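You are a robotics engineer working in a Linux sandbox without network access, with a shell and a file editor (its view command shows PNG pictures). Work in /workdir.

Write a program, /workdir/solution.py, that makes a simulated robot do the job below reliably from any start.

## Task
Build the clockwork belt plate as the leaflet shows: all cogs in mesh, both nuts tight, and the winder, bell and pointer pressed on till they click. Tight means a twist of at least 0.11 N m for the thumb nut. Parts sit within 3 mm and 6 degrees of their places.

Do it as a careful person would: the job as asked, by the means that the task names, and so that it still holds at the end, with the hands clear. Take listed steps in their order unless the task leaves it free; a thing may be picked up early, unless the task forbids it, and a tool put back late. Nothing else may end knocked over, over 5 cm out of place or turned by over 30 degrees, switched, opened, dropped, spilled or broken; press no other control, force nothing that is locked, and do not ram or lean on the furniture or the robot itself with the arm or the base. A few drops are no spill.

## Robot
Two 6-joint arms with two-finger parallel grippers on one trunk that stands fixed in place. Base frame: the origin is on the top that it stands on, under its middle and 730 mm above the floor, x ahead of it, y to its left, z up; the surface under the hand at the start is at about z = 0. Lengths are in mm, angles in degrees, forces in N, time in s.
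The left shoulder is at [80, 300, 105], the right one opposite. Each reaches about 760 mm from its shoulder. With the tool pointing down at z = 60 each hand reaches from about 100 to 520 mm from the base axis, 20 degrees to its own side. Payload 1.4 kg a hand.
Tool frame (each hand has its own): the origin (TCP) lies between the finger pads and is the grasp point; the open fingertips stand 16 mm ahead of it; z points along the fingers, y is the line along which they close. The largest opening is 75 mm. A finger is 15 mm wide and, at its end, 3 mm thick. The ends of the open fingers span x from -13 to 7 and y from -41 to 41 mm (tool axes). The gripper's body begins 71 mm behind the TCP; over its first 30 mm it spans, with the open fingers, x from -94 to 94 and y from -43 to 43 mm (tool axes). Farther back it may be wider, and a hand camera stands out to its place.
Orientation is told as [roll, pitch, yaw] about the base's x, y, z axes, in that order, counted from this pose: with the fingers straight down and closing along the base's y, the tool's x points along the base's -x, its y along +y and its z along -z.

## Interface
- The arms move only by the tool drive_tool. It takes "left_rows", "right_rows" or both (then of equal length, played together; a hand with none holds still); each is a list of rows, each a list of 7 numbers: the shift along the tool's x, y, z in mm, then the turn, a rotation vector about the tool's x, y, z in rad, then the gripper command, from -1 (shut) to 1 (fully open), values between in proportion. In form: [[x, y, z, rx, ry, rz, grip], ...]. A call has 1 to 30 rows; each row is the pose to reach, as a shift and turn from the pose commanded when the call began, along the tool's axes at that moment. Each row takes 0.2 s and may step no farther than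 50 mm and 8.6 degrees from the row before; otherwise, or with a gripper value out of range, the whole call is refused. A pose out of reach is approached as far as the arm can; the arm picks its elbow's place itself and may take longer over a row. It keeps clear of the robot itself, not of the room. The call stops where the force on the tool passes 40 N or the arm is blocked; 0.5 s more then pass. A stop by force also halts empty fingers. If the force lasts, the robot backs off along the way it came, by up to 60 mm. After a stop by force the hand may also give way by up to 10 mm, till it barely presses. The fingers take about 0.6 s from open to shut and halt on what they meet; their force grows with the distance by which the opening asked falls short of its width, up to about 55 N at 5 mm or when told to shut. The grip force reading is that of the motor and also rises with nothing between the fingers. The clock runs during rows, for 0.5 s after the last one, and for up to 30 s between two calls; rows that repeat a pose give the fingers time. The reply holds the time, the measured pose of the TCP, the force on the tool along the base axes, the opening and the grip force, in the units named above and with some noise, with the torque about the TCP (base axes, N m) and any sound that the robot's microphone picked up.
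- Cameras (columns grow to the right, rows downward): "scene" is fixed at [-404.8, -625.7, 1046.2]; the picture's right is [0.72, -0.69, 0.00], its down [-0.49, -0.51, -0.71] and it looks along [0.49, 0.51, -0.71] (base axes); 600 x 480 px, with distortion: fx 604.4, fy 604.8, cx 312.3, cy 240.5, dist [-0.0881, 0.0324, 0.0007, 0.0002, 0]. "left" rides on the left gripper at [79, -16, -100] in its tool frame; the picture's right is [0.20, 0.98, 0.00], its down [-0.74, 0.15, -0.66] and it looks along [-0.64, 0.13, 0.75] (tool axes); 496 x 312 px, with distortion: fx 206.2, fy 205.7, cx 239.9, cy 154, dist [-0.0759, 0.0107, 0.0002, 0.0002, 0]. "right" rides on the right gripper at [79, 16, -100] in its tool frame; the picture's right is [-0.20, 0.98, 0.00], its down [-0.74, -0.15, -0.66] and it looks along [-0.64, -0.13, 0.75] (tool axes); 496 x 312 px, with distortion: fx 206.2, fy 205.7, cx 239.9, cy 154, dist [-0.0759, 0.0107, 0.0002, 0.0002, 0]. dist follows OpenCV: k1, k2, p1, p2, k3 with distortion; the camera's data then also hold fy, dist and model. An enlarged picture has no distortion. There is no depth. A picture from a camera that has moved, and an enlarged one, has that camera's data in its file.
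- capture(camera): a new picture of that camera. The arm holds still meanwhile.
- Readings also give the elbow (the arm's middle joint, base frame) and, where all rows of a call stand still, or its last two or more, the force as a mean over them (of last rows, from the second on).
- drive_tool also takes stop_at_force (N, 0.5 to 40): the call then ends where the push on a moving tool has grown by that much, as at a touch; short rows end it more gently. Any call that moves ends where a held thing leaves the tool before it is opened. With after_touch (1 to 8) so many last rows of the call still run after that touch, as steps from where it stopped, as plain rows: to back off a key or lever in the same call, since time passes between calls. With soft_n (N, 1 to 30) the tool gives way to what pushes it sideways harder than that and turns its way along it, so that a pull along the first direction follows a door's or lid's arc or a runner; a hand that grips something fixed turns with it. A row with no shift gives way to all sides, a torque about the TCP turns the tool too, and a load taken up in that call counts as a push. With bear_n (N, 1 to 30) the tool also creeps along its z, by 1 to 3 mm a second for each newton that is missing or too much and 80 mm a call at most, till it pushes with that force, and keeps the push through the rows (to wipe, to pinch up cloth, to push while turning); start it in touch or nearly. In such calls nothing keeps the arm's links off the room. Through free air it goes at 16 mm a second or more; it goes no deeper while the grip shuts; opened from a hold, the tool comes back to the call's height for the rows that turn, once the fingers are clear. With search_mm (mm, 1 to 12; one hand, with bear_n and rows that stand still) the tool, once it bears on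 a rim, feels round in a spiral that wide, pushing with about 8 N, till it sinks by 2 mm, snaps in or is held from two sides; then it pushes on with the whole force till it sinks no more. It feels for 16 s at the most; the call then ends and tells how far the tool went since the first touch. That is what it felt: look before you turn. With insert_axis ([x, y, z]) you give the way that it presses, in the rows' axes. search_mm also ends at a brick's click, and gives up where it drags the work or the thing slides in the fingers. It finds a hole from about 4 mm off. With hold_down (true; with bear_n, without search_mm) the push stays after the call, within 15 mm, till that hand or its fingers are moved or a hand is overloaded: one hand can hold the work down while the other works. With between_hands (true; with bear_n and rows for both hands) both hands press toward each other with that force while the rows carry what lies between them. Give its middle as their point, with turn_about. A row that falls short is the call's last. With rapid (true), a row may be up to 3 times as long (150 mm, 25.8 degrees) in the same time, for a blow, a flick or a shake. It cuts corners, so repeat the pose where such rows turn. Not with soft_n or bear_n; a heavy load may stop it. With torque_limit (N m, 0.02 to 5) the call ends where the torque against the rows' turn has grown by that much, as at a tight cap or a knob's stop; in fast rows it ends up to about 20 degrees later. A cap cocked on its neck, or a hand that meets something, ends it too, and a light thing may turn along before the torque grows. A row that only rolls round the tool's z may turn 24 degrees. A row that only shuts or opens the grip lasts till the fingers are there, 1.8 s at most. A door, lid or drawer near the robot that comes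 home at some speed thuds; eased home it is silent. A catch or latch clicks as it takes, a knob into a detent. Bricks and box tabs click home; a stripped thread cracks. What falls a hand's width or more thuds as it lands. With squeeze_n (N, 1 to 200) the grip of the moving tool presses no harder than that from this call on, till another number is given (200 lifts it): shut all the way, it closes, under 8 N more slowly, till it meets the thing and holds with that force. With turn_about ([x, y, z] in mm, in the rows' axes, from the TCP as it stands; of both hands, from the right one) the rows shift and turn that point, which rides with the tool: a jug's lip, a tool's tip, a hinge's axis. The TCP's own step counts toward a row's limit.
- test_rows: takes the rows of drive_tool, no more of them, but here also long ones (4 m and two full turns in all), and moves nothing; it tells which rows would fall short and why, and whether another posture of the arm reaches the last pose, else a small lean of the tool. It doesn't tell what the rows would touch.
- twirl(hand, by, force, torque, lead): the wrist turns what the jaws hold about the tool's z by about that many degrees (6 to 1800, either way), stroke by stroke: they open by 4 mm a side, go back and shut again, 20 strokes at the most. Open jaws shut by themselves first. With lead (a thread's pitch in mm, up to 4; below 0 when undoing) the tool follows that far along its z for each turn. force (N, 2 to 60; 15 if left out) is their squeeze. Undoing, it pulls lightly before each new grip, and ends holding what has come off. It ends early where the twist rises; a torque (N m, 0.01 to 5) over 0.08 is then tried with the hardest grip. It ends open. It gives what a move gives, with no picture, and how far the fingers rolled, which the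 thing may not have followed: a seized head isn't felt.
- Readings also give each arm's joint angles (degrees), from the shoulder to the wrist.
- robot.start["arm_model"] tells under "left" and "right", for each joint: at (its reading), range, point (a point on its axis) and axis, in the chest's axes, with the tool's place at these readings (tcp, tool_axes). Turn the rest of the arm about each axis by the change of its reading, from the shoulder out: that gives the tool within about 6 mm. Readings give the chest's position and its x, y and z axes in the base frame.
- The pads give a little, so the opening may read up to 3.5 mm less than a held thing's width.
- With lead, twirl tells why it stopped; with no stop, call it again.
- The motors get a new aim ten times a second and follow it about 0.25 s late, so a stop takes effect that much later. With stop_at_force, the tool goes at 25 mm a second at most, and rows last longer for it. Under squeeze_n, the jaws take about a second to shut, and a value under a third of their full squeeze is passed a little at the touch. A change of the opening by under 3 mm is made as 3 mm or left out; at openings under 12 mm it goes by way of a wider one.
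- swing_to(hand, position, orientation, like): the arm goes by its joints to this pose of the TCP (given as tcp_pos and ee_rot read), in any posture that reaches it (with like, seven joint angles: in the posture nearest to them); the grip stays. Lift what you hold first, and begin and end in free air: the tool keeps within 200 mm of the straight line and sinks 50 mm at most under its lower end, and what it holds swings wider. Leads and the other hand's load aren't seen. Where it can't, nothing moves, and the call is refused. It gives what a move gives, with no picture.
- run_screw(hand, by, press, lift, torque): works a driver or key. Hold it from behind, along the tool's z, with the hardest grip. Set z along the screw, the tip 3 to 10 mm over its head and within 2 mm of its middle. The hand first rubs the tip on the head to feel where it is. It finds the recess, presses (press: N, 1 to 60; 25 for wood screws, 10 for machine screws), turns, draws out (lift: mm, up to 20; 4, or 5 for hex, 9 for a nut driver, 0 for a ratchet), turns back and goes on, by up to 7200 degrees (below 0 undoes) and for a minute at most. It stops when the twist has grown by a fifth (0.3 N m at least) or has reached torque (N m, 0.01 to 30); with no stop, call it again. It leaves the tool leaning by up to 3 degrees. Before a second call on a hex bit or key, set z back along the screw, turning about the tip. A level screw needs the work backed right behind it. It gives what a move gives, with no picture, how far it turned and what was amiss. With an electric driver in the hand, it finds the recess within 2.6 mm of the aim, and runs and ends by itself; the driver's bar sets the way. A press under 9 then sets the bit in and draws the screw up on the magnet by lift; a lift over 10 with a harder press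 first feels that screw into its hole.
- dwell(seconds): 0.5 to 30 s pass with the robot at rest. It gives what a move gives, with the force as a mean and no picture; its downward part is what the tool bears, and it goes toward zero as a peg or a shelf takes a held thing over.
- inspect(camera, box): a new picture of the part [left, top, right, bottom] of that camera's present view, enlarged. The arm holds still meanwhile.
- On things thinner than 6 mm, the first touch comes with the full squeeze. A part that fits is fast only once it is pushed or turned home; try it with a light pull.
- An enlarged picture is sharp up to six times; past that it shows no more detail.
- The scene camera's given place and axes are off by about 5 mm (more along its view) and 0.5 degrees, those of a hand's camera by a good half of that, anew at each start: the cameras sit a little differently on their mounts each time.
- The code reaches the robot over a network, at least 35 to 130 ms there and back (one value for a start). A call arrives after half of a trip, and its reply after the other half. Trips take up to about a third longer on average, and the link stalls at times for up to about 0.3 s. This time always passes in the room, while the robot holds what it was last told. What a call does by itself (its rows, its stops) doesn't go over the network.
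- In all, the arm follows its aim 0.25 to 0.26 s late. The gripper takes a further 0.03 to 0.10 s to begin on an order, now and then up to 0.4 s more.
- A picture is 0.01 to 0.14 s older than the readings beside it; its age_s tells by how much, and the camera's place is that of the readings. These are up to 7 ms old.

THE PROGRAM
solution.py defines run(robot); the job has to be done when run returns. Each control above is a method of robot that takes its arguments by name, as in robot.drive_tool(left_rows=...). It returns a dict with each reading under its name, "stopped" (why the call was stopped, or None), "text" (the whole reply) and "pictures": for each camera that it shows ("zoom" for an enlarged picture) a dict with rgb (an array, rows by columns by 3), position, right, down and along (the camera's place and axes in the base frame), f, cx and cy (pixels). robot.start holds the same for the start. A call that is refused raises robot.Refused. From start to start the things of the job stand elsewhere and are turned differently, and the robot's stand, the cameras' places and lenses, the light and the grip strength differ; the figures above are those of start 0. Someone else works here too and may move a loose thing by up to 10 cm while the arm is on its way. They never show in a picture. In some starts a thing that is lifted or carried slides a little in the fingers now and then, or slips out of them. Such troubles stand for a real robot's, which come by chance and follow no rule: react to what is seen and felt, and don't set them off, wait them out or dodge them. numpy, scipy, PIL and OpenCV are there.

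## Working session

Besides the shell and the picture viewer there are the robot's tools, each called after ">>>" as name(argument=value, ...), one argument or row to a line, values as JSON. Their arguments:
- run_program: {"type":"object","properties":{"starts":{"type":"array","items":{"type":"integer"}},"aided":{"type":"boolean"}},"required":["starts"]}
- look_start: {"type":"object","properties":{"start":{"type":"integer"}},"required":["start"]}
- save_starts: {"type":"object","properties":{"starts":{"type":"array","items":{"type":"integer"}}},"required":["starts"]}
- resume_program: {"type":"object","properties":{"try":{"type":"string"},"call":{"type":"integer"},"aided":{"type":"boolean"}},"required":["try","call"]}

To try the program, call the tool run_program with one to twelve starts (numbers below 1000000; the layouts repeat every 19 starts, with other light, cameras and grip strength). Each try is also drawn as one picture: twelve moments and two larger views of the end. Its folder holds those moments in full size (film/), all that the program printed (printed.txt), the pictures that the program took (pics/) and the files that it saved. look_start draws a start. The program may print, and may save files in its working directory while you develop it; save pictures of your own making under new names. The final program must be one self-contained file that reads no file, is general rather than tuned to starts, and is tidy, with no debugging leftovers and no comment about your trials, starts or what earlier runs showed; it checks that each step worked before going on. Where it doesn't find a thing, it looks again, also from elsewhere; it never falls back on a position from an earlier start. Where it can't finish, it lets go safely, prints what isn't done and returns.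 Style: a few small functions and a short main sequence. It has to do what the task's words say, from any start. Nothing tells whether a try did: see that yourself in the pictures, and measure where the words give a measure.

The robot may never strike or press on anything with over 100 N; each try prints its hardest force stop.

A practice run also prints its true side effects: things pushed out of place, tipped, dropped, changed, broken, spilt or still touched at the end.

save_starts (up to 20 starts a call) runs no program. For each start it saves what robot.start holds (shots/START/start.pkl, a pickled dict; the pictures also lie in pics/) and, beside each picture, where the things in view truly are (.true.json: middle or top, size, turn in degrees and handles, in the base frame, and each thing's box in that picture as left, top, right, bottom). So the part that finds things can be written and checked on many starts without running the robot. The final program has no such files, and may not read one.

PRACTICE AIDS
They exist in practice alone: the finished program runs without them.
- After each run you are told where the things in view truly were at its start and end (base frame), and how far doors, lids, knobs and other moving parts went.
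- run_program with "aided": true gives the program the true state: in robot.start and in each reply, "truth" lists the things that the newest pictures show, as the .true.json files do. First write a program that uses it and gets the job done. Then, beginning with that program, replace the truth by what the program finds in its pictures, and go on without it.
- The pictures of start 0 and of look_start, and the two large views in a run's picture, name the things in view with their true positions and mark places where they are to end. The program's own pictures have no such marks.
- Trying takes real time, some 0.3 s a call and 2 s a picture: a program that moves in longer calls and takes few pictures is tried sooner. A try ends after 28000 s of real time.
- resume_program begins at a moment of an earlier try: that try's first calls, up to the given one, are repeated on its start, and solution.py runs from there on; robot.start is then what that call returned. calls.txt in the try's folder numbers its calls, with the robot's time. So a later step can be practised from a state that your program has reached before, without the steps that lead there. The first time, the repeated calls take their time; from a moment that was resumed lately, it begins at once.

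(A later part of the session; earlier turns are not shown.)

```bash
cd /workdir && cat src/d_kit.py src/e_arm.py
```

```text
# ---------------------------------------------------------------- the kit

# Places on the plate are told from its middle, with x away from the robot and z from the table.
BOARD_TOP, PLATE_TOP, WASHER_TOP, BAR_TOP = 9.0, 19.5, 19.8, 52.5
BOARD_MIDDLE, BOARD_HALF = np.array([52.0, 0.5]), np.array([165.0, 430.0])
FIXTURES = [(75, -247, 5, 19)] + [(137 + x, y, 6, 19) for x in (-13, 13) for y in (-56, 56)]  # x, y, radius, top
PINS = {"left post": (31, 86.5, 63.0), "right post": (31, -65.5, 63.0),
        "back left": (31, 49.5, 52.9), "back middle": (31, 4, 52.9), "back right": (31, -29, 52.9),
        "front left": (-14.26, 54.21, 48.0), "front middle": (-13.82, -36.95, 48.0),
        "front right": (-18.05, -77.21, 48.0)}
BAR_MIDDLE = 10.5


@dataclass(eq=False)
class Part:
    name: str
    kind: str
    shape: Shape
    radius: float
    height: float
    width: float  # between the pads
    grip_height: float  # of the fingertips over its foot
    pin: str
    seat: float  # height of its foot once it is fitted
    period: float = 0  # the turn after which it looks alike; 0 if it is round
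    yaw_step: float = 360
    pose: np.ndarray = None  # while it is loose and its place is known
    yaw: float = None  # on the plate, once it is fitted
    setbacks: int = 0

    @property
    def fitted(self):
        return self.yaw is not None

    def home(self, yaw):
        """Its pose on the plate."""
        x, y, _ = PINS[self.pin]
        return shift(x, BAR_MIDDLE if self.kind == "bar" else y, self.seat) @ turn(Z, yaw)

    @property
    def drop(self):
        """How far it goes down its pin."""
        return PINS[self.pin][2] - self.seat


def plate_shape():
    shape = Shape()
    for name, (x, y, top) in PINS.items():
        pin = Shape([circle(1.82, top), circle(2.98, top - 1.37)], [body(2.98, WASHER_TOP, 2.98, top - 1.37)])
        if "post" not in name:
            pin += Shape([circle(8.04, WASHER_TOP)])
        shape += pin.placed(shift(x, y))
    for x, y in (-43.0, 92.48), (-46.96, 0.39), (-44.99, -91.58), (43.05, -93.52):
        shape += Shape([circle(2.02, 19.7)]).placed(shift(x, y))
    return shape


def wheel(teeth, top):
    pitch = 1.25 * teeth
    root = pitch - 3.05
    flank = np.array([(root + 0.3, 1.38 + 0.017 * teeth, top), (pitch - 0.3, 1.2 + 0.017 * teeth, top),
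                      (pitch + 2.15, 0.5, top)])
    gap = move_edges(turn(Z, 180 / teeth), path([(root, -1.2, top), (root, 1.2, top)]))
    tooth = np.vstack([path(flank, 1.6), path(flank * [1, -1, 1], 1.6), path([flank[2], flank[2] * [1, -1, 1]]), gap])
    return Shape([move_edges(turn(Z, 360 * k / teeth), tooth) for k in range(teeth)],
                 [body(root, top - 6, root, top, smooth=False)])


def cog(name, wheels, height, pin, seat=WASHER_TOP):
    """A cog from its wheels that show from above, each as (teeth, top), the largest first."""
    teeth, deck = wheels[0][0], wheels[-1][1]
    shape = sum((wheel(*w) for w in wheels), sleeve(8, deck, height - 0.15, 3.12))
    return Part(name, "cog", shape, 1.25 * teeth + 2.2, height, 16, deck + 1.5, pin, seat, 360 / teeth, 90 / teeth)


def spacer(name, kind, height, grip_height, pin, seat):
    shape = Shape([circle(7, 0.4), circle(7, height - 0.4), circle(3.15, height - 1)], [body(7, 0.4, 7, height - 1)])
    return Part(name, kind, shape, 7, height, 14, grip_height, pin, seat)


def bridge_bar():
    shape = Shape([path([(9, 88, 5), (9, -88, 5), (-9, -88, 5), (-9, 88, 5), (9, 88, 5)], 2.5)])
    for x, y, _ in PINS.values():
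        if x > 0:
            shape += Shape([circle(3.6, 5)]).placed(shift(y=y - BAR_MIDDLE))
    for y in range(-80, 81, 10):
        shape += Shape([], [body(8.9, 0, 8.9, 5, smooth=False)]).placed(shift(y=y))
    return Part("bridge bar", "bar", shape, 88, 5, 18, -2.5, "left post", BAR_TOP - 5, 360, 1.5)


def thumb_nut(pin):
    return Part("thumb nut", "nut", sleeve(11.7, 3.7, 13, 3.25), 12, 13, 23.5, 3.5, pin, BAR_TOP)


def pointer():
    tail = [path([(7, 2.55 * s, 2.3), (19.5, 0.3 * s, 2.3)]) for s in (1, -1)]
    shape = sleeve(7, 0, 10.2) + Shape([circle(5.1, 13), *tail], [body(7, 10.2, 5.1, 13)])
    return Part("red pointer", "pointer", shape, 21, 13, 14, 3.5, "front right", 38.0, 360, 12)


def bell():
    shape = Shape([circle(16.9, 0), circle(14, 14)], [body(16.9, 0, 16.9, 9), body(16.9, 9, 14, 14, smooth=False)])
    return Part("silver bell", "bell", shape, 17, 18, 34, 1.5, "front middle", 38.0)


def winder():
    wing = sleeve(9.7, -2, 2, 4.42) + Shape([circle(4.42, -2)])
    shape = sum((wing.placed(shift(0, y, 22.8) @ turn(Y, 90)) for y in (-10.05, 10.05)), sleeve(6, 0, 10.9))
    return Part("butterfly winder", "winder", shape, 33, 33, 39.5, 19.0, "front left", 38.0, 360, 7)


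def leaflet():
    """The parts, in the order of the leaflet's steps."""
    return [spacer("cream collar", "collar", 10, 2, "back middle", WASHER_TOP),
            cog("large gold cog", [(24, 6)], 18, "front left"),
            cog("copper double cog", [(20, 16)], 26, "back left"),
            cog("gold double cog", [(16, 6), (10, 16)], 26, "back right"),
            cog("middle silver cog", [(16, 6)], 16, "back middle", WASHER_TOP + 10),
            cog("single copper cog", [(20, 6)], 18, "front middle"),
            cog("small silver cog", [(12, 6)], 18, "front right"),
            spacer("black pillar", "pillar", 28, 19, "left post", PLATE_TOP),
            spacer("black pillar", "pillar", 28, 19, "right post", PLATE_TOP),
            bridge_bar(), thumb_nut("left post"), thumb_nut("right post"), pointer(), bell(), winder()]
# ---------------------------------------------------------------- arms

FRICTION = np.array([0.5, 0.85, 0.8, 0.62, 0.75, 0.7])  # how far each joint trails its aim, at first guess
NOT_WORTH_IT = np.array([0.08, 0.1, 0.1, 0.15, 0.2, 0.3])  # no joint turns back for less
RUN_UP = np.array([0.7, 0, 0, 0, 1.5, 1.2])  # keeps the joints sliding that a descent leaves at rest
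STIFFNESS = np.array([80, 80, 80, 10, 10, 10.0])  # of the joints, in N m a radian
CRUISE = 115.0
FINGERTIP = np.array([7.0, 0, 16])
# A finger, from its root to its tip: the tool's z, the x of its back and its thickness.
FINGER = np.array([(-70, -94, 32), (-55, -94, 30), (-40, -62, 22), (-22, -43, 12), (-11.2, -32, 7.6), (16, -5, 2.8)])


def finger_at(z):
    return np.interp(z, FINGER[:, 0], FINGER[:, 1]), np.interp(z, FINGER[:, 0], FINGER[:, 2])


def finger_outline(opening):
    edges = np.vstack([path([(7, 2.97, 15), (7, 7.64, -11.2), (7, 12, -22)]),
                       path([(7, 0.9, 15.7), (7, 1.5, 16), (7, 2.1, 16), (7, 2.7, 15.6)], 0.15)])
    edges[:, 1] += opening / 2
    return Shape([edges, edges * [1, -1, 1, 1, -1, 1]])


def behind_fingers(points, mount, opening):
    """Which points, given in the camera's frame, the gripper hides."""
    along = np.geomspace(0.01, 0.8, 40)[:, None, None]
    x, y, z = apply(mount, points * (1 - along * 130 / np.maximum(norm(points, axis=1, keepdims=True), 130))).T
    far = apply(mount, unit(points) * np.linspace(60, 150, 40)[:, None, None]).T
    nearer = np.linspace(60, 150, 40) < norm(points, axis=1, keepdims=True)
    x, y, z = (np.hstack([a, np.where(nearer, b, 99)]) for a, b in zip((x, y, z), far))
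    back, thickness = finger_at(z)
    side = abs(y) - opening / 2
    return ((x < 7.4) & (x > back) & (z < 16.4) & (((side > -0.4) & (side < thickness + 0.4)) | (z < -58))).any(axis=1)


class Arm:
    """One arm. Its poses are true ones: the readings, corrected by what its camera has seen."""

    def __init__(self, robot, hand):
        self.robot, self.hand, self.opening = robot, hand, 75.0
        self.note(robot.start)
        self.rest, self.trail = np.r_[-135, self.q[1:]], np.array([-FRICTION, FRICTION])
        self.lens = inv(tool_reading(robot.start, hand)) @ camera_pose(robot.start["pictures"][hand])
        self.plate_sightings, self.finger_sightings = [], []
        self.grip = None  # the pose of what it holds, in the tool's frame
        self.set_errors(np.zeros(15))
        self.sync()

    def note(self, reply):
        self.reply, self.q = reply, inverse(self.hand, tool_reading(reply, self.hand))
        return reply

    def set_errors(self, errors):
        self.errors, self.offsets = errors, errors[:6]
        self.stand = shift(*errors[6:8]) @ turn(Z, errors[8])
        self.mount = self.lens @ from_vector(errors[9:])

    def pose_at(self, q):
        return self.stand @ forward(self.hand, q + self.offsets)

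    def joints_for(self, pose):
        return inverse(self.hand, inv(self.stand) @ pose) - self.offsets

    @property
    def pose(self):
        return self.pose_at(self.q)

    @property
    def width(self):
        return self.reply[self.hand + "_grip_width"]

    @property
    def parked(self):
        return abs(self.goal - self.rest).max() < 5

    def fit_errors(self):
        """Finds the joints' and the camera's errors from where the plate and the fingers were seen."""
        def misfit(errors):
            self.set_errors(errors)
            gaps = [to_vector(inv(self.pose_at(q)) @ camera @ inv(self.mount)) / [0.7, 0.7, 0.7, 0.25, 0.25, 0.3]
                    for q, camera in self.plate_sightings]
            gaps += [(apply(self.mount, tip) - FINGERTIP) / 0.4 for tip in self.finger_sightings]
            return np.concatenate([*gaps, errors / [2, 2, 2, 2, 2, 2, 10, 10, 0.7, 3, 3, 3, 0.3, 0.3, 0.3]])
        self.set_errors(least_squares(misfit, self.errors, loss="soft_l1").x)

    def sync(self):
        """Makes the present pose the commanded one, as after a call that moved it by its own rule."""
        T = forward(self.hand, self.q)
        angles = Rotation.from_matrix((T @ DOWN)[:3, :3]).as_euler("xyz", degrees=True)
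        self.aim = self.goal = self.command = self.q
        self.note(self.robot.swing_to(hand=self.hand, position=T[:3, 3].tolist(), orientation=angles.tolist()))

    def rows(self, aims):
        start = inv(forward(self.hand, self.command))
        steps = [to_vector(start @ forward(self.hand, aim)) for aim in aims]
        return {self.hand + "_rows": [np.r_[step[:3], np.radians(step[3:]), self.opening / 37.5 - 1].tolist()
                                      for step in steps]}

    def strain(self, q, force):
        """How far the soft joints have to aim ahead for the fingertips to push with this force."""
        tips = [apply(self.pose_at(q + step), 8 * Z) for step in np.vstack([np.zeros(6), 0.01 * np.eye(6)])]
        return (np.array(tips[1:]) - tips[0]) @ force / 10 * math.degrees(1) ** 2 / STIFFNESS

    def send(self, aims, push=0.0, **options):
        """Drives through these joint aims, a row each, bearing down with a push."""
        self.aim, pushes = aims[-1], np.broadcast_to(push, len(aims))
        commands = [aim + self.strain(aim, -Z * push) if push else aim for aim, push in zip(aims, pushes)]
        for first in range(0, len(aims), 30):
            self.note(self.robot.drive_tool(**self.rows(commands[first:first + 30]), **options))
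            self.command = commands[first:first + 30][-1]
            if self.reply["stopped"] or "out of reach" in self.reply["text"]:
                reason = self.reply["stopped"] or "out of reach"
                self.sync()
                raise Stopped(f"the {self.hand} arm stopped: {reason}")

    def move(self, route, speed=35.0, spin=7.5, rest=1, free=True, **options):
        """Takes the joints through a route, aiming ahead by their friction; speed and spin are those of a row."""
        aims, run, rapid = [self.aim], np.zeros(6), spin > 8
        for goal in route:
            lead, run = aims[-1] - self.goal, goal - self.goal
            moving = (run * lead > 0) | (abs(run) > NOT_WORTH_IT)
            turning = moving & ((run * lead <= 0) | (abs(lead) < FRICTION / 4))
            lead = np.where(turning, np.where(run > 0, self.trail[1], self.trail[0]), lead)
            start, self.goal = self.goal + lead, np.where(moving, goal, self.goal)
            count = row_count(self.hand, start, self.goal + lead, speed, spin)
            aims += list(np.linspace(start, self.goal + lead, 1 + count)[int(rapid or not turning.any()):])
        self.send(aims[1:] + aims[-1:] * rest, rapid=rapid, **options)
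        if free:
            for side, sliding in enumerate((run < -0.5, run > 0.5)):
                self.trail[side] += 0.3 * sliding * np.clip(self.aim - self.q - self.trail[side], -0.5, 0.5)

    def slide(self, pose, speed=5.0, rest=1):
        """Goes straight to a pose close by."""
        start = self.pose_at(self.goal)
        step = to_vector(inv(start) @ pose)
        count = 1 + int(norm(step) / 12)
        self.move([self.joints_for(start @ from_vector(step * (k + 1) / count)) for k in range(count)], speed, rest=rest, free=False)

    def lift(self, height, speed=12.0):
        self.slide(shift(z=height) @ self.pose_at(self.goal), speed, rest=0)

    def approach(self, goal, rise=14.0, points=(FINGERTIP,), tolerance=1.0, tries=4):
        """Comes down to a pose with a run-up, again and again till these points of the tool are in place."""
        q = self.joints_for(goal)
        start = self.joints_for(shift(z=rise) @ goal) - RUN_UP
        for _ in range(tries):
            self.move([start, q], speed=7)
            gaps = apply(self.pose, np.array(points)) - apply(goal, np.array(points))
            if norm(gaps * [1, 1, 0.4], axis=1).max() < tolerance:
                return

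    def raised(self, pose, height=CRUISE):
        """The pose at that height at least, leaning outwards as far as the arm needs it to."""
        position = np.r_[pose[:2, 3], max(height, pose[2, 3])]
        hinge = np.cross(unit((position - arm_base(self.hand)) * [1, 1, 0]), Z)
        options = [self.joints_for(at(turn(hinge, lean) @ pose, position)) for lean in range(0, 61, 3)]
        return max(options, key=lambda q: min(slack(q), 3))

    def travel(self, q):
        """Goes up, across and down to these joint angles."""
        start, end = self.raised(self.pose_at(self.goal)), self.raised(self.pose_at(q))
        across = [self.raised(self.pose_at(between), CRUISE - 3) for between in np.linspace(start, end, 4)[1:-1]]
        self.move([start, *across, end, q])

    def park(self):
        if not self.parked:
            start = self.raised(self.pose_at(self.goal))
            self.move([start, np.r_[min(start[0], 20), self.rest[1:]], self.rest], speed=42, rest=0)

    def set_opening(self, opening, **options):
        self.opening = min(75.0, opening)
        self.send([self.aim] * 2, **options)

    def look(self, points, grain=0.25):
        """A view of the points by the hand's camera, with pixels about that wide."""
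        time.sleep(0.2)
        camera = self.pose @ self.mount
        depth = apply(inv(camera), points)[:, 2].mean()
        zoom = np.clip(depth / grain / self.robot.start["pictures"][self.hand]["f"], 1, 6)
        view = photograph(self.robot, self.hand, camera, points, zoom)
        view.screens.append(functools.partial(behind_fingers, mount=self.mount, opening=self.width))
        return view


def row_count(hand, start, end, speed, spin):
    poses = [forward(hand, q) for q in np.linspace(start, end, 5)]
    steps = np.array([to_vector(inv(a) @ b) for a, b in itertools.pairwise(poses)])
    return max(1, math.ceil(4 * max(norm(steps[:, :3], axis=1).max() / speed, norm(steps[:, 3:], axis=1).max() / spin)))
```

```bash
cd /workdir && cat src/f_find.py src/g_bench.py src/h_plan.py
```

```text
# ---------------------------------------------------------------- finding things

SURE = 0.5  # the share of its edges that a thing has to show
ON_ITS_SIDE = shift(-14, 0, 8.4) @ turn(Y, 102)  # how the winder lies


def ground(bench, points):
    """The height of the table, the board, the plate or the leaflet under each point."""
    local = apply(inv(bench.board), points)[..., :2]
    height = np.where((abs(local - BOARD_MIDDLE) < BOARD_HALF).all(axis=-1), BOARD_TOP, 0)
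    height = np.where((abs(apply(inv(bench.plate), points)[..., :2]) < [56, 105]).all(axis=-1), PLATE_TOP, height)
    return np.maximum(height, np.where(abs(local[..., 1]) < 215, (local[..., 0] - 226) / 0.79, 0))


def grid(low, high, pitch):
    """The middles of cells no wider than pitch that fill a rectangle."""
    counts = np.ceil((np.array(high) - low) / pitch).astype(int)
    return [np.r_[low + (np.array(cell) + 0.5) * (np.array(high) - low) / counts, 0] for cell in np.ndindex(*counts)]


def corners(low, high):
    return np.array(list(itertools.product(*zip(low, high))), float)


def best_matches(matches, count):
    return [pose for _, pose in sorted(matches, key=lambda match: -match[0])[:count]]


def find_plate(view, shape, guesses, reach, yaws, doubt):
    """The plate's pose near one of the guesses, and the share of its edges that is seen."""
    matches = []
    for guess in guesses:
        plane = guess @ shift(z=30) if reach > 15 else facing(view, apply(guess, 30 * Z))
        matches += match_poses(view, plane, reach, shape, [guess @ turn(Z, yaw) for yaw in yaws], 0.7)
    if reach > 15:
        return find_plate(view, shape, best_matches(matches, 2), 8, np.arange(-2, 2.1, 0.5), doubt)
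    pose = refine(view, shape, best_matches(matches, 1)[0], doubt, (2.5, 2, 1.5, 1, 0.7, 0.6))
    return pose, agreement(view, shape, pose).mean()


def resting_poses(part, bench, spot, reach):
    """The ways a part may rest near a spot: flat, or across the board's edge."""
    offset = apply(inv(bench.board), spot)[:2] - BOARD_MIDDLE
    rests = [shift(z=19.0 if part.kind == "bar" else min(BOARD_TOP, ground(bench, spot)))]
    for axis in 0, 1:
        if part.kind != "bar" and abs(abs(offset[axis]) - BOARD_HALF[axis]) < reach + 10:
            hinge = np.cross(Z, bench.board[:3, axis]) * np.sign(offset[axis])
            rests += [shift(z=5) @ turn(hinge, angle) for angle in ((-28, 28) if part.kind == "winder" else (12, 21))]
    yaws = np.arange(0, part.period or 1, part.yaw_step)
    if part.kind == "bar":
        yaws = heading(bench.board) + np.arange(-6, 7, part.yaw_step)
    posture = ON_ITS_SIDE if part.kind == "winder" else np.eye(4)
    return [shift(*spot[:2]) @ rest @ turn(Z, yaw) @ posture for rest in rests for yaw in yaws]


def has_colour(view, part, pose):
    """Tells the three small round parts apart, which have the same outline from above."""
    if part.kind not in ("collar", "pillar", "pointer"):
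        return True
    axis = np.linspace(0.1, 1, 6) * part.height
    points = np.vstack([circle(5.2, z)[:, :3] for z in axis])
    red, green, blue = np.median(sample(view.rgb, view.pixels(apply(pose, points))[None])[0], axis=0) + 5
    if red > 1.7 * green and red > 1.7 * blue and red > 60:
        return part.kind == "pointer"
    return green > 50 if part.kind == "collar" else green < 100 and part.kind == "pillar"


def best_fit(view, part, poses, doubt):
    """Refines the poses and gives the one that shows most of the part's edges, with that share."""
    best = None, 0.0
    for pose in poses:
        if part.name == "gold double cog":  # its two wheels line up only twice in a turn
            pose = refine(view, part.shape, pose, doubt)
            pose = max((pose @ turn(Z, k * part.period) for k in range(8)),
                       key=lambda T: agreement(view, part.shape, T).mean())
        pose = refine(view, part.shape, pose, doubt)
        share = agreement(view, part.shape, pose).mean()
        if share > best[1]:
            best = pose, share
    return best


def grounded(view, part, bench, pose):
    """Slides a part along the line of sight till it rests on what is under it."""
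    if part.kind == "bar":
        return pose
    posture = ON_ITS_SIDE if part.kind == "winder" else np.eye(4)
    for _ in range(2):
        base = pose @ inv(posture)
        height = min(BOARD_TOP, ground(bench, base[:3, 3])) if tilt(base) < 7 else BOARD_TOP / 2
        ray = base[:3, 3] - view.eye
        pose = shift(*ray * (height - base[2, 3]) / ray[2]) @ pose
    return pose


def find_part(view, part, bench, spots, reach, doubt):
    """The pose of a loose part within reach of one of the spots, and the share of its edges that is seen."""
    matches = []
    for spot in spots:
        poses = resting_poses(part, bench, spot, reach)
        middle = np.r_[spot[:2], poses[0][2, 3] + min(part.height / 2, 8)]
        if view.shows(view.pixels(middle + corners([-reach, -reach, 0], [reach, reach, 0]) * 0.7)).any():
            found = match_poses(view, shift(*middle), reach, part.shape, poses)
            matches += sorted(found, key=lambda match: -match[0])[:1 if reach > 15 else 3]
    poses = best_matches(matches, 8)
    if reach > 15:
        return find_part(view, part, bench, [centre(part, pose) for pose in poses], 12, doubt)
    poses = [grounded(view, part, bench, pose) for pose in poses if ground(bench, pose[:3, 3]) <= PLATE_TOP]
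    return best_fit(view, part, [pose for pose in poses if has_colour(view, part, pose)], doubt)


def centre(part, pose):
    return apply(pose, Z * (part.height / 2 if part.kind == "winder" else 0))


def cover(view, shape, pose):
    """Takes a thing that is known out of the search."""
    outline = cv2.convexHull(view.pixels(apply(pose, shape.edges[:, :3])).astype(np.int32))
    cv2.fillConvexPoly(view.covered, outline, 1)
    cv2.polylines(view.covered, [outline], True, 1, 3)


def find_held(view, part, expected, doubt=(3, 3, 3, 4, 4, 15), pitch_axis=None):
    """The pose of a part that is close to where it is expected, and the share of its edges that is seen."""
    yaws = np.arange(-2, 2) * part.yaw_step if part.period else [0]
    poses = [expected @ turn(Z, yaw) for yaw in yaws]
    if pitch_axis is not None:
        poses = [at(turn(pitch_axis, pitch) @ pose, pose[:3, 3]) for pose in poses for pitch in (-9, 0, 9)]
    plane = facing(view, apply(expected, part.height / 2 * Z))
    return best_fit(view, part, best_matches(match_poses(view, plane, 8, part.shape, poses, 0.4), 3), doubt)
# ---------------------------------------------------------------- the bench

ROBOT_COLUMNS = [(0, 0, 55, 900), (60, 300, 50, 170), (60, -300, 50, 170)]  # x, y, radius, top
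SEARCH_AREA = np.array([-290, -400]), np.array([235, 400])  # round the plate


class Bench:
    """The arms, the plate and the parts, as far as they are known."""

    def __init__(self, robot):
        self.robot, self.parts = robot, leaflet()
        self.scene = camera_pose(robot.start["pictures"]["scene"])
        self.plate = self.board = None  # the board's things are told from the plate's first pose
        self.missed = []  # (name, spot) for each part that a close look did not find
        self.arms = [Arm(robot, hand) for hand in SIDE]

    def landmarks(self):
        """The plate's shape with the parts that are on it; of a cog only the hub, as it may turn."""
        shape = plate_shape()
        for part in self.parts:
            if part.fitted:
                edges = part.shape.edges
                edges = edges[norm(edges[:, :2], axis=1) < 8.1] if part.kind == "cog" else edges
                shape += Shape([edges], solids(part)).placed(part.home(part.yaw))
        return shape

    def columns(self, without):
        """Upright cylinders (x, y, radius, top) round everything but one part."""
        rows = [(*apply(self.board, np.array([x, y, 0]))[:2], radius, top) for x, y, radius, top in FIXTURES]
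        bodies = plate_shape().placed(self.plate).bodies
        for part in self.parts:
            pose = self.plate @ part.home(part.yaw) if part.fitted else part.pose
            if part is not without and pose is not None:
                bodies += Shape([], solids(part)).placed(pose).bodies
        for frame, r0, r1, height, _ in bodies:
            middle, level, radius = apply(frame, height / 2 * Z), abs(frame[2, 2]), max(r0, r1)
            slant = math.sqrt(max(0, 1 - level ** 2))
            rows.append((*middle[:2], radius + slant * height / 2, middle[2] + level * height / 2 + slant * radius))
        return np.array(rows + ROBOT_COLUMNS)


def solids(part):
    """A part's bodies, those of a cog with their teeth."""
    teeth = 5.2 * (part.kind == "cog")
    return [(frame, r0 + teeth * (not smooth), r1 + teeth * (not smooth), height, smooth)
            for frame, r0, r1, height, smooth in part.shape.bodies]


def scene_view(bench, frame, low, high, zoom):
    return photograph(bench.robot, "scene", bench.scene, apply(frame, corners([*low, 0], [*high, 50])), zoom)


def survey(bench):
    """Finds the plate and the loose parts with the scene camera, the arms swung aside."""
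    for arm in bench.arms:
        arm.park()
    shape, doubt = bench.landmarks(), [10, 10, 10, 0.5, 0.5, 3]
    if bench.plate is None:
        view = scene_view(bench, np.eye(4), [160, -440], [460, 440], 3)
        guesses = [shift(*spot) for spot in grid([220, -330], [400, 330], 95)]
        seen, _ = find_plate(view, shape, guesses, 50, range(-12, 13, 2), doubt)
        view = scene_view(bench, levelled(seen), *SEARCH_AREA, 5)
        seen, share = find_plate(view, shape, [levelled(seen)], 30, [-2, 0, 2], doubt)
        if share < SURE - 0.15:
            raise Trouble("the plate is not found")
        bench.plate = bench.board = levelled(seen)
        bench.scene = view.pose = bench.plate @ inv(seen) @ view.pose
    else:
        view = scene_view(bench, bench.board, *SEARCH_AREA, 5)
        follow_plate(bench, view, shape)
    cover(view, shape, bench.plate)
    search(bench, view, [part for part in bench.parts if not part.fitted],
           [apply(bench.board, spot) for spot in grid(*SEARCH_AREA, 90)], bench.missed)


def follow_plate(bench, view, shape):
    """Finds the plate anew if it has been moved; the arms then have to learn their errors again."""
    doubt = [10, 10, 0.5, 0.1, 0.1, 3]
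    if find_plate(view, shape, [bench.plate], 10, [-2, 0, 2], doubt)[1] < SURE - 0.15:
        guesses = [bench.plate @ shift(*spot) for spot in grid([-130, -130], [130, 130], 90)]
        seen, share = find_plate(view, shape, guesses, 50, range(-30, 31, 2), doubt)
        if share > SURE - 0.1:
            bench.plate = levelled(seen)
            for arm in bench.arms:
                arm.plate_sightings.clear()


def search(bench, view, parts, spots, missed=()):
    """Looks for the parts in a view, those with most edges first, and notes where they are."""
    waiting, doubt = sorted(parts, key=lambda part: -len(part.shape.edges)), [3, 3, 1, 3, 3, 10]
    while waiting:
        part = waiting.pop(0)
        pose, share = find_part(view, part, bench, spots, 48, doubt)
        if share < SURE:
            continue
        options = [(share, part, pose)]
        for twin in waiting:  # a double cog looks much like the single one of its size
            if twin.kind == "cog" == part.kind and twin.radius == part.radius:
                twin_pose, twin_share = find_part(view, twin, bench, [centre(part, pose)], 14, doubt)
                options.append((twin_share, twin, twin_pose))
        _, found, pose = max(options, key=lambda option: option[0])
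        cover(view, found.shape, pose)
        if any(name == found.name and norm(spot - pose[:3, 3]) < 12 for name, spot in missed):
            waiting.insert(0, part)
            continue
        found.pose = pose
        if found is not part:
            waiting[waiting.index(found)] = part


def sight_plate(bench, arm, reaches=(7, 30), held=None):
    """A view by the hand's camera and the plate's pose in it."""
    shape = bench.landmarks()
    view = arm.look(apply(bench.plate, shape.edges[:, :3]), 0.33)
    if held:
        load = Shape([], solids(held)).placed(inv(arm.mount) @ arm.grip)
        view.screens.append(lambda points: load.hides(points, np.zeros(3)))
    for reach in reaches:
        yaws, doubt = (range(-8, 9, 2), [10, 10, 10, 4, 4, 4]) if reach > 15 else ([0], [3, 3, 3, 0.5, 0.5, 0.7])
        pose, share = find_plate(view, shape, [bench.plate], reach, yaws, doubt)
        if share > SURE - 0.1:
            return view, pose
    raise Trouble("the plate is not seen")


def sight_fingers(arm):
    shape = finger_outline(arm.width)
    view = arm.look(apply(arm.pose, shape.edges[:, :3]), 0.18)
    view.screens.clear()
    (_, pose), = match_poses(view, facing(view, apply(arm.pose, FINGERTIP)), 9, shape, [arm.pose], 0.4)
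    pose = refine(view, shape, pose, [4, 4, 4, 0.2, 0.2, 0.2], (1.6, 1, 0.6, 0.4, 0.3))
    if agreement(view, shape, pose).mean() > SURE:
        arm.finger_sightings.append(apply(inv(view.pose) @ pose, FINGERTIP))


def calibrate(bench, arm):
    """Looks at the plate and at the fingers from several postures, to learn the arm's errors."""
    offset = (bench.plate[:3, 3] + [15, 0, 0] - arm_base(arm.hand)) * [1, 1, 0]
    bearing = math.degrees(math.atan2(offset[1], offset[0]))
    spot = shift(*arm_base(arm.hand)[:2], CRUISE - 10) @ turn(Z, bearing) @ shift(min(norm(offset), 430))
    arm.opening = 56.0
    for x, y, yaw, lean in (-30, 0, 0, 8), (0, -20, 50, 5), (0, 20, -50, 5), (10, 0, 15, 30), (-60, 0, -15, 0):
        q = arm.raised(spot @ shift(x, y) @ turn(Y, -lean) @ turn(Z, yaw) @ DOWN, 0)
        arm.move([q]) if arm.plate_sightings else arm.travel(q)
        with contextlib.suppress(Trouble):
            view, seen = sight_plate(bench, arm, [20 if arm.plate_sightings else 50])
            arm.plate_sightings.append((arm.q, bench.plate @ inv(seen) @ view.pose))
        if len(arm.finger_sightings) < 3:
            sight_fingers(arm)
        arm.fit_errors()
    if len(arm.plate_sightings) < 3:
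        arm.plate_sightings.clear()
        raise Trouble(f"the {arm.hand} camera does not find the plate")


def take_over(bench, arm):
    """Clears the bench for this arm."""
    for other in bench.arms:
        if other is not arm:
            other.park()
    if not arm.plate_sightings:
        calibrate(bench, arm)
# ---------------------------------------------------------------- planning

@functools.cache
def hand_points(opening):
    """Points on the fingers, the gripper's body and the camera, in the tool's frame."""
    points = []
    for z in 16, 12, 8, 4, 0, -5, -11, -16, -22, -30, -40, -55, -70:
        back, thickness = finger_at(z)
        points += [(x, side * (opening / 2 + y), z) for x in np.linspace(back, 7, 3 + int((7 - back) / (7 - z / 5)))
                   for y in (0, thickness) for side in (1, -1)]
    points += itertools.product((-94, -50, -10, 30), (-45, 0, 45), (-71, -110, -170))
    points += itertools.product((64, 94), (-30, 0, 30), (-86, -114))
    return np.array(points, float)


def clearance(bench, columns, pose, opening):
    """The room that the hand has to spare at this pose, at most 6 mm; below 0 it may touch something."""
    local = hand_points(opening)
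    points, lever = apply(pose, local), norm(local[:, [0, 2]] - [0, 16], axis=1)
    floor = points[:, 2] - 0.3 - 0.035 * lever
    if (floor < ground(bench, points)).any():
        return -1.0
    near = columns[norm(columns[:, :2] - pose[:2, 3], axis=1) < 200 + columns[:, 2]]
    gaps = norm(points[:, None, :2] - near[:, :2], axis=2) - near[:, 2] - 1.5 - 0.03 * lever[:, None]
    return np.where(floor[:, None] > near[:, 3], 6, gaps).min(initial=6)


def effort(bench, arm, columns, pose, rise, opening):
    """How awkward it is to come down to this pose from that much higher; infinite if it can't be done."""
    q = arm.joints_for(pose)
    room = min(slack(q), slack(arm.joints_for(shift(z=rise) @ pose)))
    spare = clearance(bench, columns, pose, opening) if room > 3 else -1
    if spare < 0:
        return math.inf
    return 0.04 * abs(q[5]) + 0.05 * abs(q[4] - 90) + max(0, 8 - room) + 1.5 * (6 - spare)


def grasps(bench, part):
    """Ways to hold a part, as (cost, the tool's pose); after a setback other ones come first."""
    yaws, leans, pad = range(0, 360, 15), (0, 8, 16, 24, 32, -8, -16), 0
    lying = tilt(part.pose) > 60
    if part.kind == "winder":
        yaws = 0, 180
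    elif part.kind == "bar":
        yaws = 90, 270
    if lying:
        leans, pad = [s * lean for lean in (62, 66, 70, 90, 102) for s in (1, -1)], -4
    chance = np.random.default_rng(part.setbacks)
    for yaw, lean in itertools.product(yaws, leans):
        pose = (part.pose @ shift(z=part.grip_height + 3.8) @ turn(Z, yaw) @ turn(Y, -lean) @ DOWN
                @ shift(-pad, 0, -11))
        tips = apply(pose, np.array([(-5, 0, 16), (7, 0, 16)]))
        if lying:
            rise = ground(bench, tips).max() + 0.8 - tips[:, 2].min()
        else:
            rise = part.grip_height - apply(inv(part.pose), tips)[:, 2].min()
        if pose[2, 2] < -0.7:
            yield (0 if lying else 0.1 * abs(lean) + (lean / 10) ** 2) + chance.uniform(0, min(6, 3 * part.setbacks)), shift(z=rise) @ pose


def homes(bench, part):
    """The poses in which a part may be put on the plate."""
    yaws = {"bar": [0], "pointer": [-90], "winder": [0, 180]}.get(part.kind, range(0, 360, 15))
    return [bench.plate @ part.home(yaw) for yaw in yaws]


def cheapest(bench, arm, part, grip, targets, rise, columns):
    """Of the target poses for a part held like this, the easiest, with its effort."""
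    costs = [effort(bench, arm, columns, target @ inv(grip), rise, part.width + 7) for target in targets]
    return min(costs), targets[int(np.argmin(costs))]


def plan(bench, arm, part, targets, rise, upright=False):
    """The easiest way for an arm to take a part to one of the targets: (cost, grasp, target)."""
    columns, best = bench.columns(part), (math.inf, None, None)
    options = [(cost + effort(bench, arm, columns, grasp, 22, part.width + 14), grasp)
               for cost, grasp in grasps(bench, part) if not upright or tilt(inv(part.pose) @ grasp) > 179]
    for cost, grasp in sorted(options, key=lambda option: option[0])[:40]:
        if cost < best[0]:
            more, target = cheapest(bench, arm, part, inv(grasp) @ part.pose, targets, rise, columns)
            if cost + more < best[0]:
                best = cost + more, grasp, target
    return best


def plan_fitting(bench, arm, part):
    return plan(bench, arm, part, homes(bench, part), part.drop + 17, upright=part.kind == "nut")


def free_places(bench, part):
    """For each free spot on the board, the nearest to the robot first, the poses in which a part may lie there."""
    columns, posture = bench.columns(part), ON_ITS_SIDE if part.kind == "winder" else np.eye(4)
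    spots = [apply(bench.board, spot) + BOARD_TOP * Z for spot in grid([-85, -330], [130, 330], 30)]
    spots = [spot for spot in spots
             if (norm(columns[:, :2] - spot[:2], axis=1) - columns[:, 2]).min() > part.radius + 14
             and (ground(bench, spot + circle(part.radius + 12, 0)[:, :3]) == BOARD_TOP).all()]
    return [[shift(*spot) @ turn(Z, yaw) @ posture for yaw in range(0, 360, 15)]
            for spot in sorted(spots, key=lambda spot: norm((spot - [270, 0, 0]) * [1, 0.5, 0]))[:30]]


def plan_relay(bench, part):
    """An arm and the poses in which it may put a part down, so that one of the arms can then fit it."""
    best = math.inf, None, None
    for targets in free_places(bench, part):
        onward = [min(plan_fitting(bench, arm, replace(part, pose=target))[0] for arm in bench.arms)
                  for target in (targets if part.period == 360 else targets[:1])]
        if min(onward) < math.inf:
            good = [target for target, cost in zip(targets, itertools.cycle(onward)) if cost < min(onward) + 4]
            for arm in bench.arms:
                cost = plan(bench, arm, part, good, 22)[0] + min(onward)
                best = min(best, (cost, arm, good), key=lambda option: option[0])
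        if best[0] < 16:
            break
    if best[1] is None:
        bench.missed.append((part.name, part.pose[:3, 3]))
        part.pose = None
        raise Trouble(f"there is no way to bring the {part.name} within reach")
    return best[1:]
```

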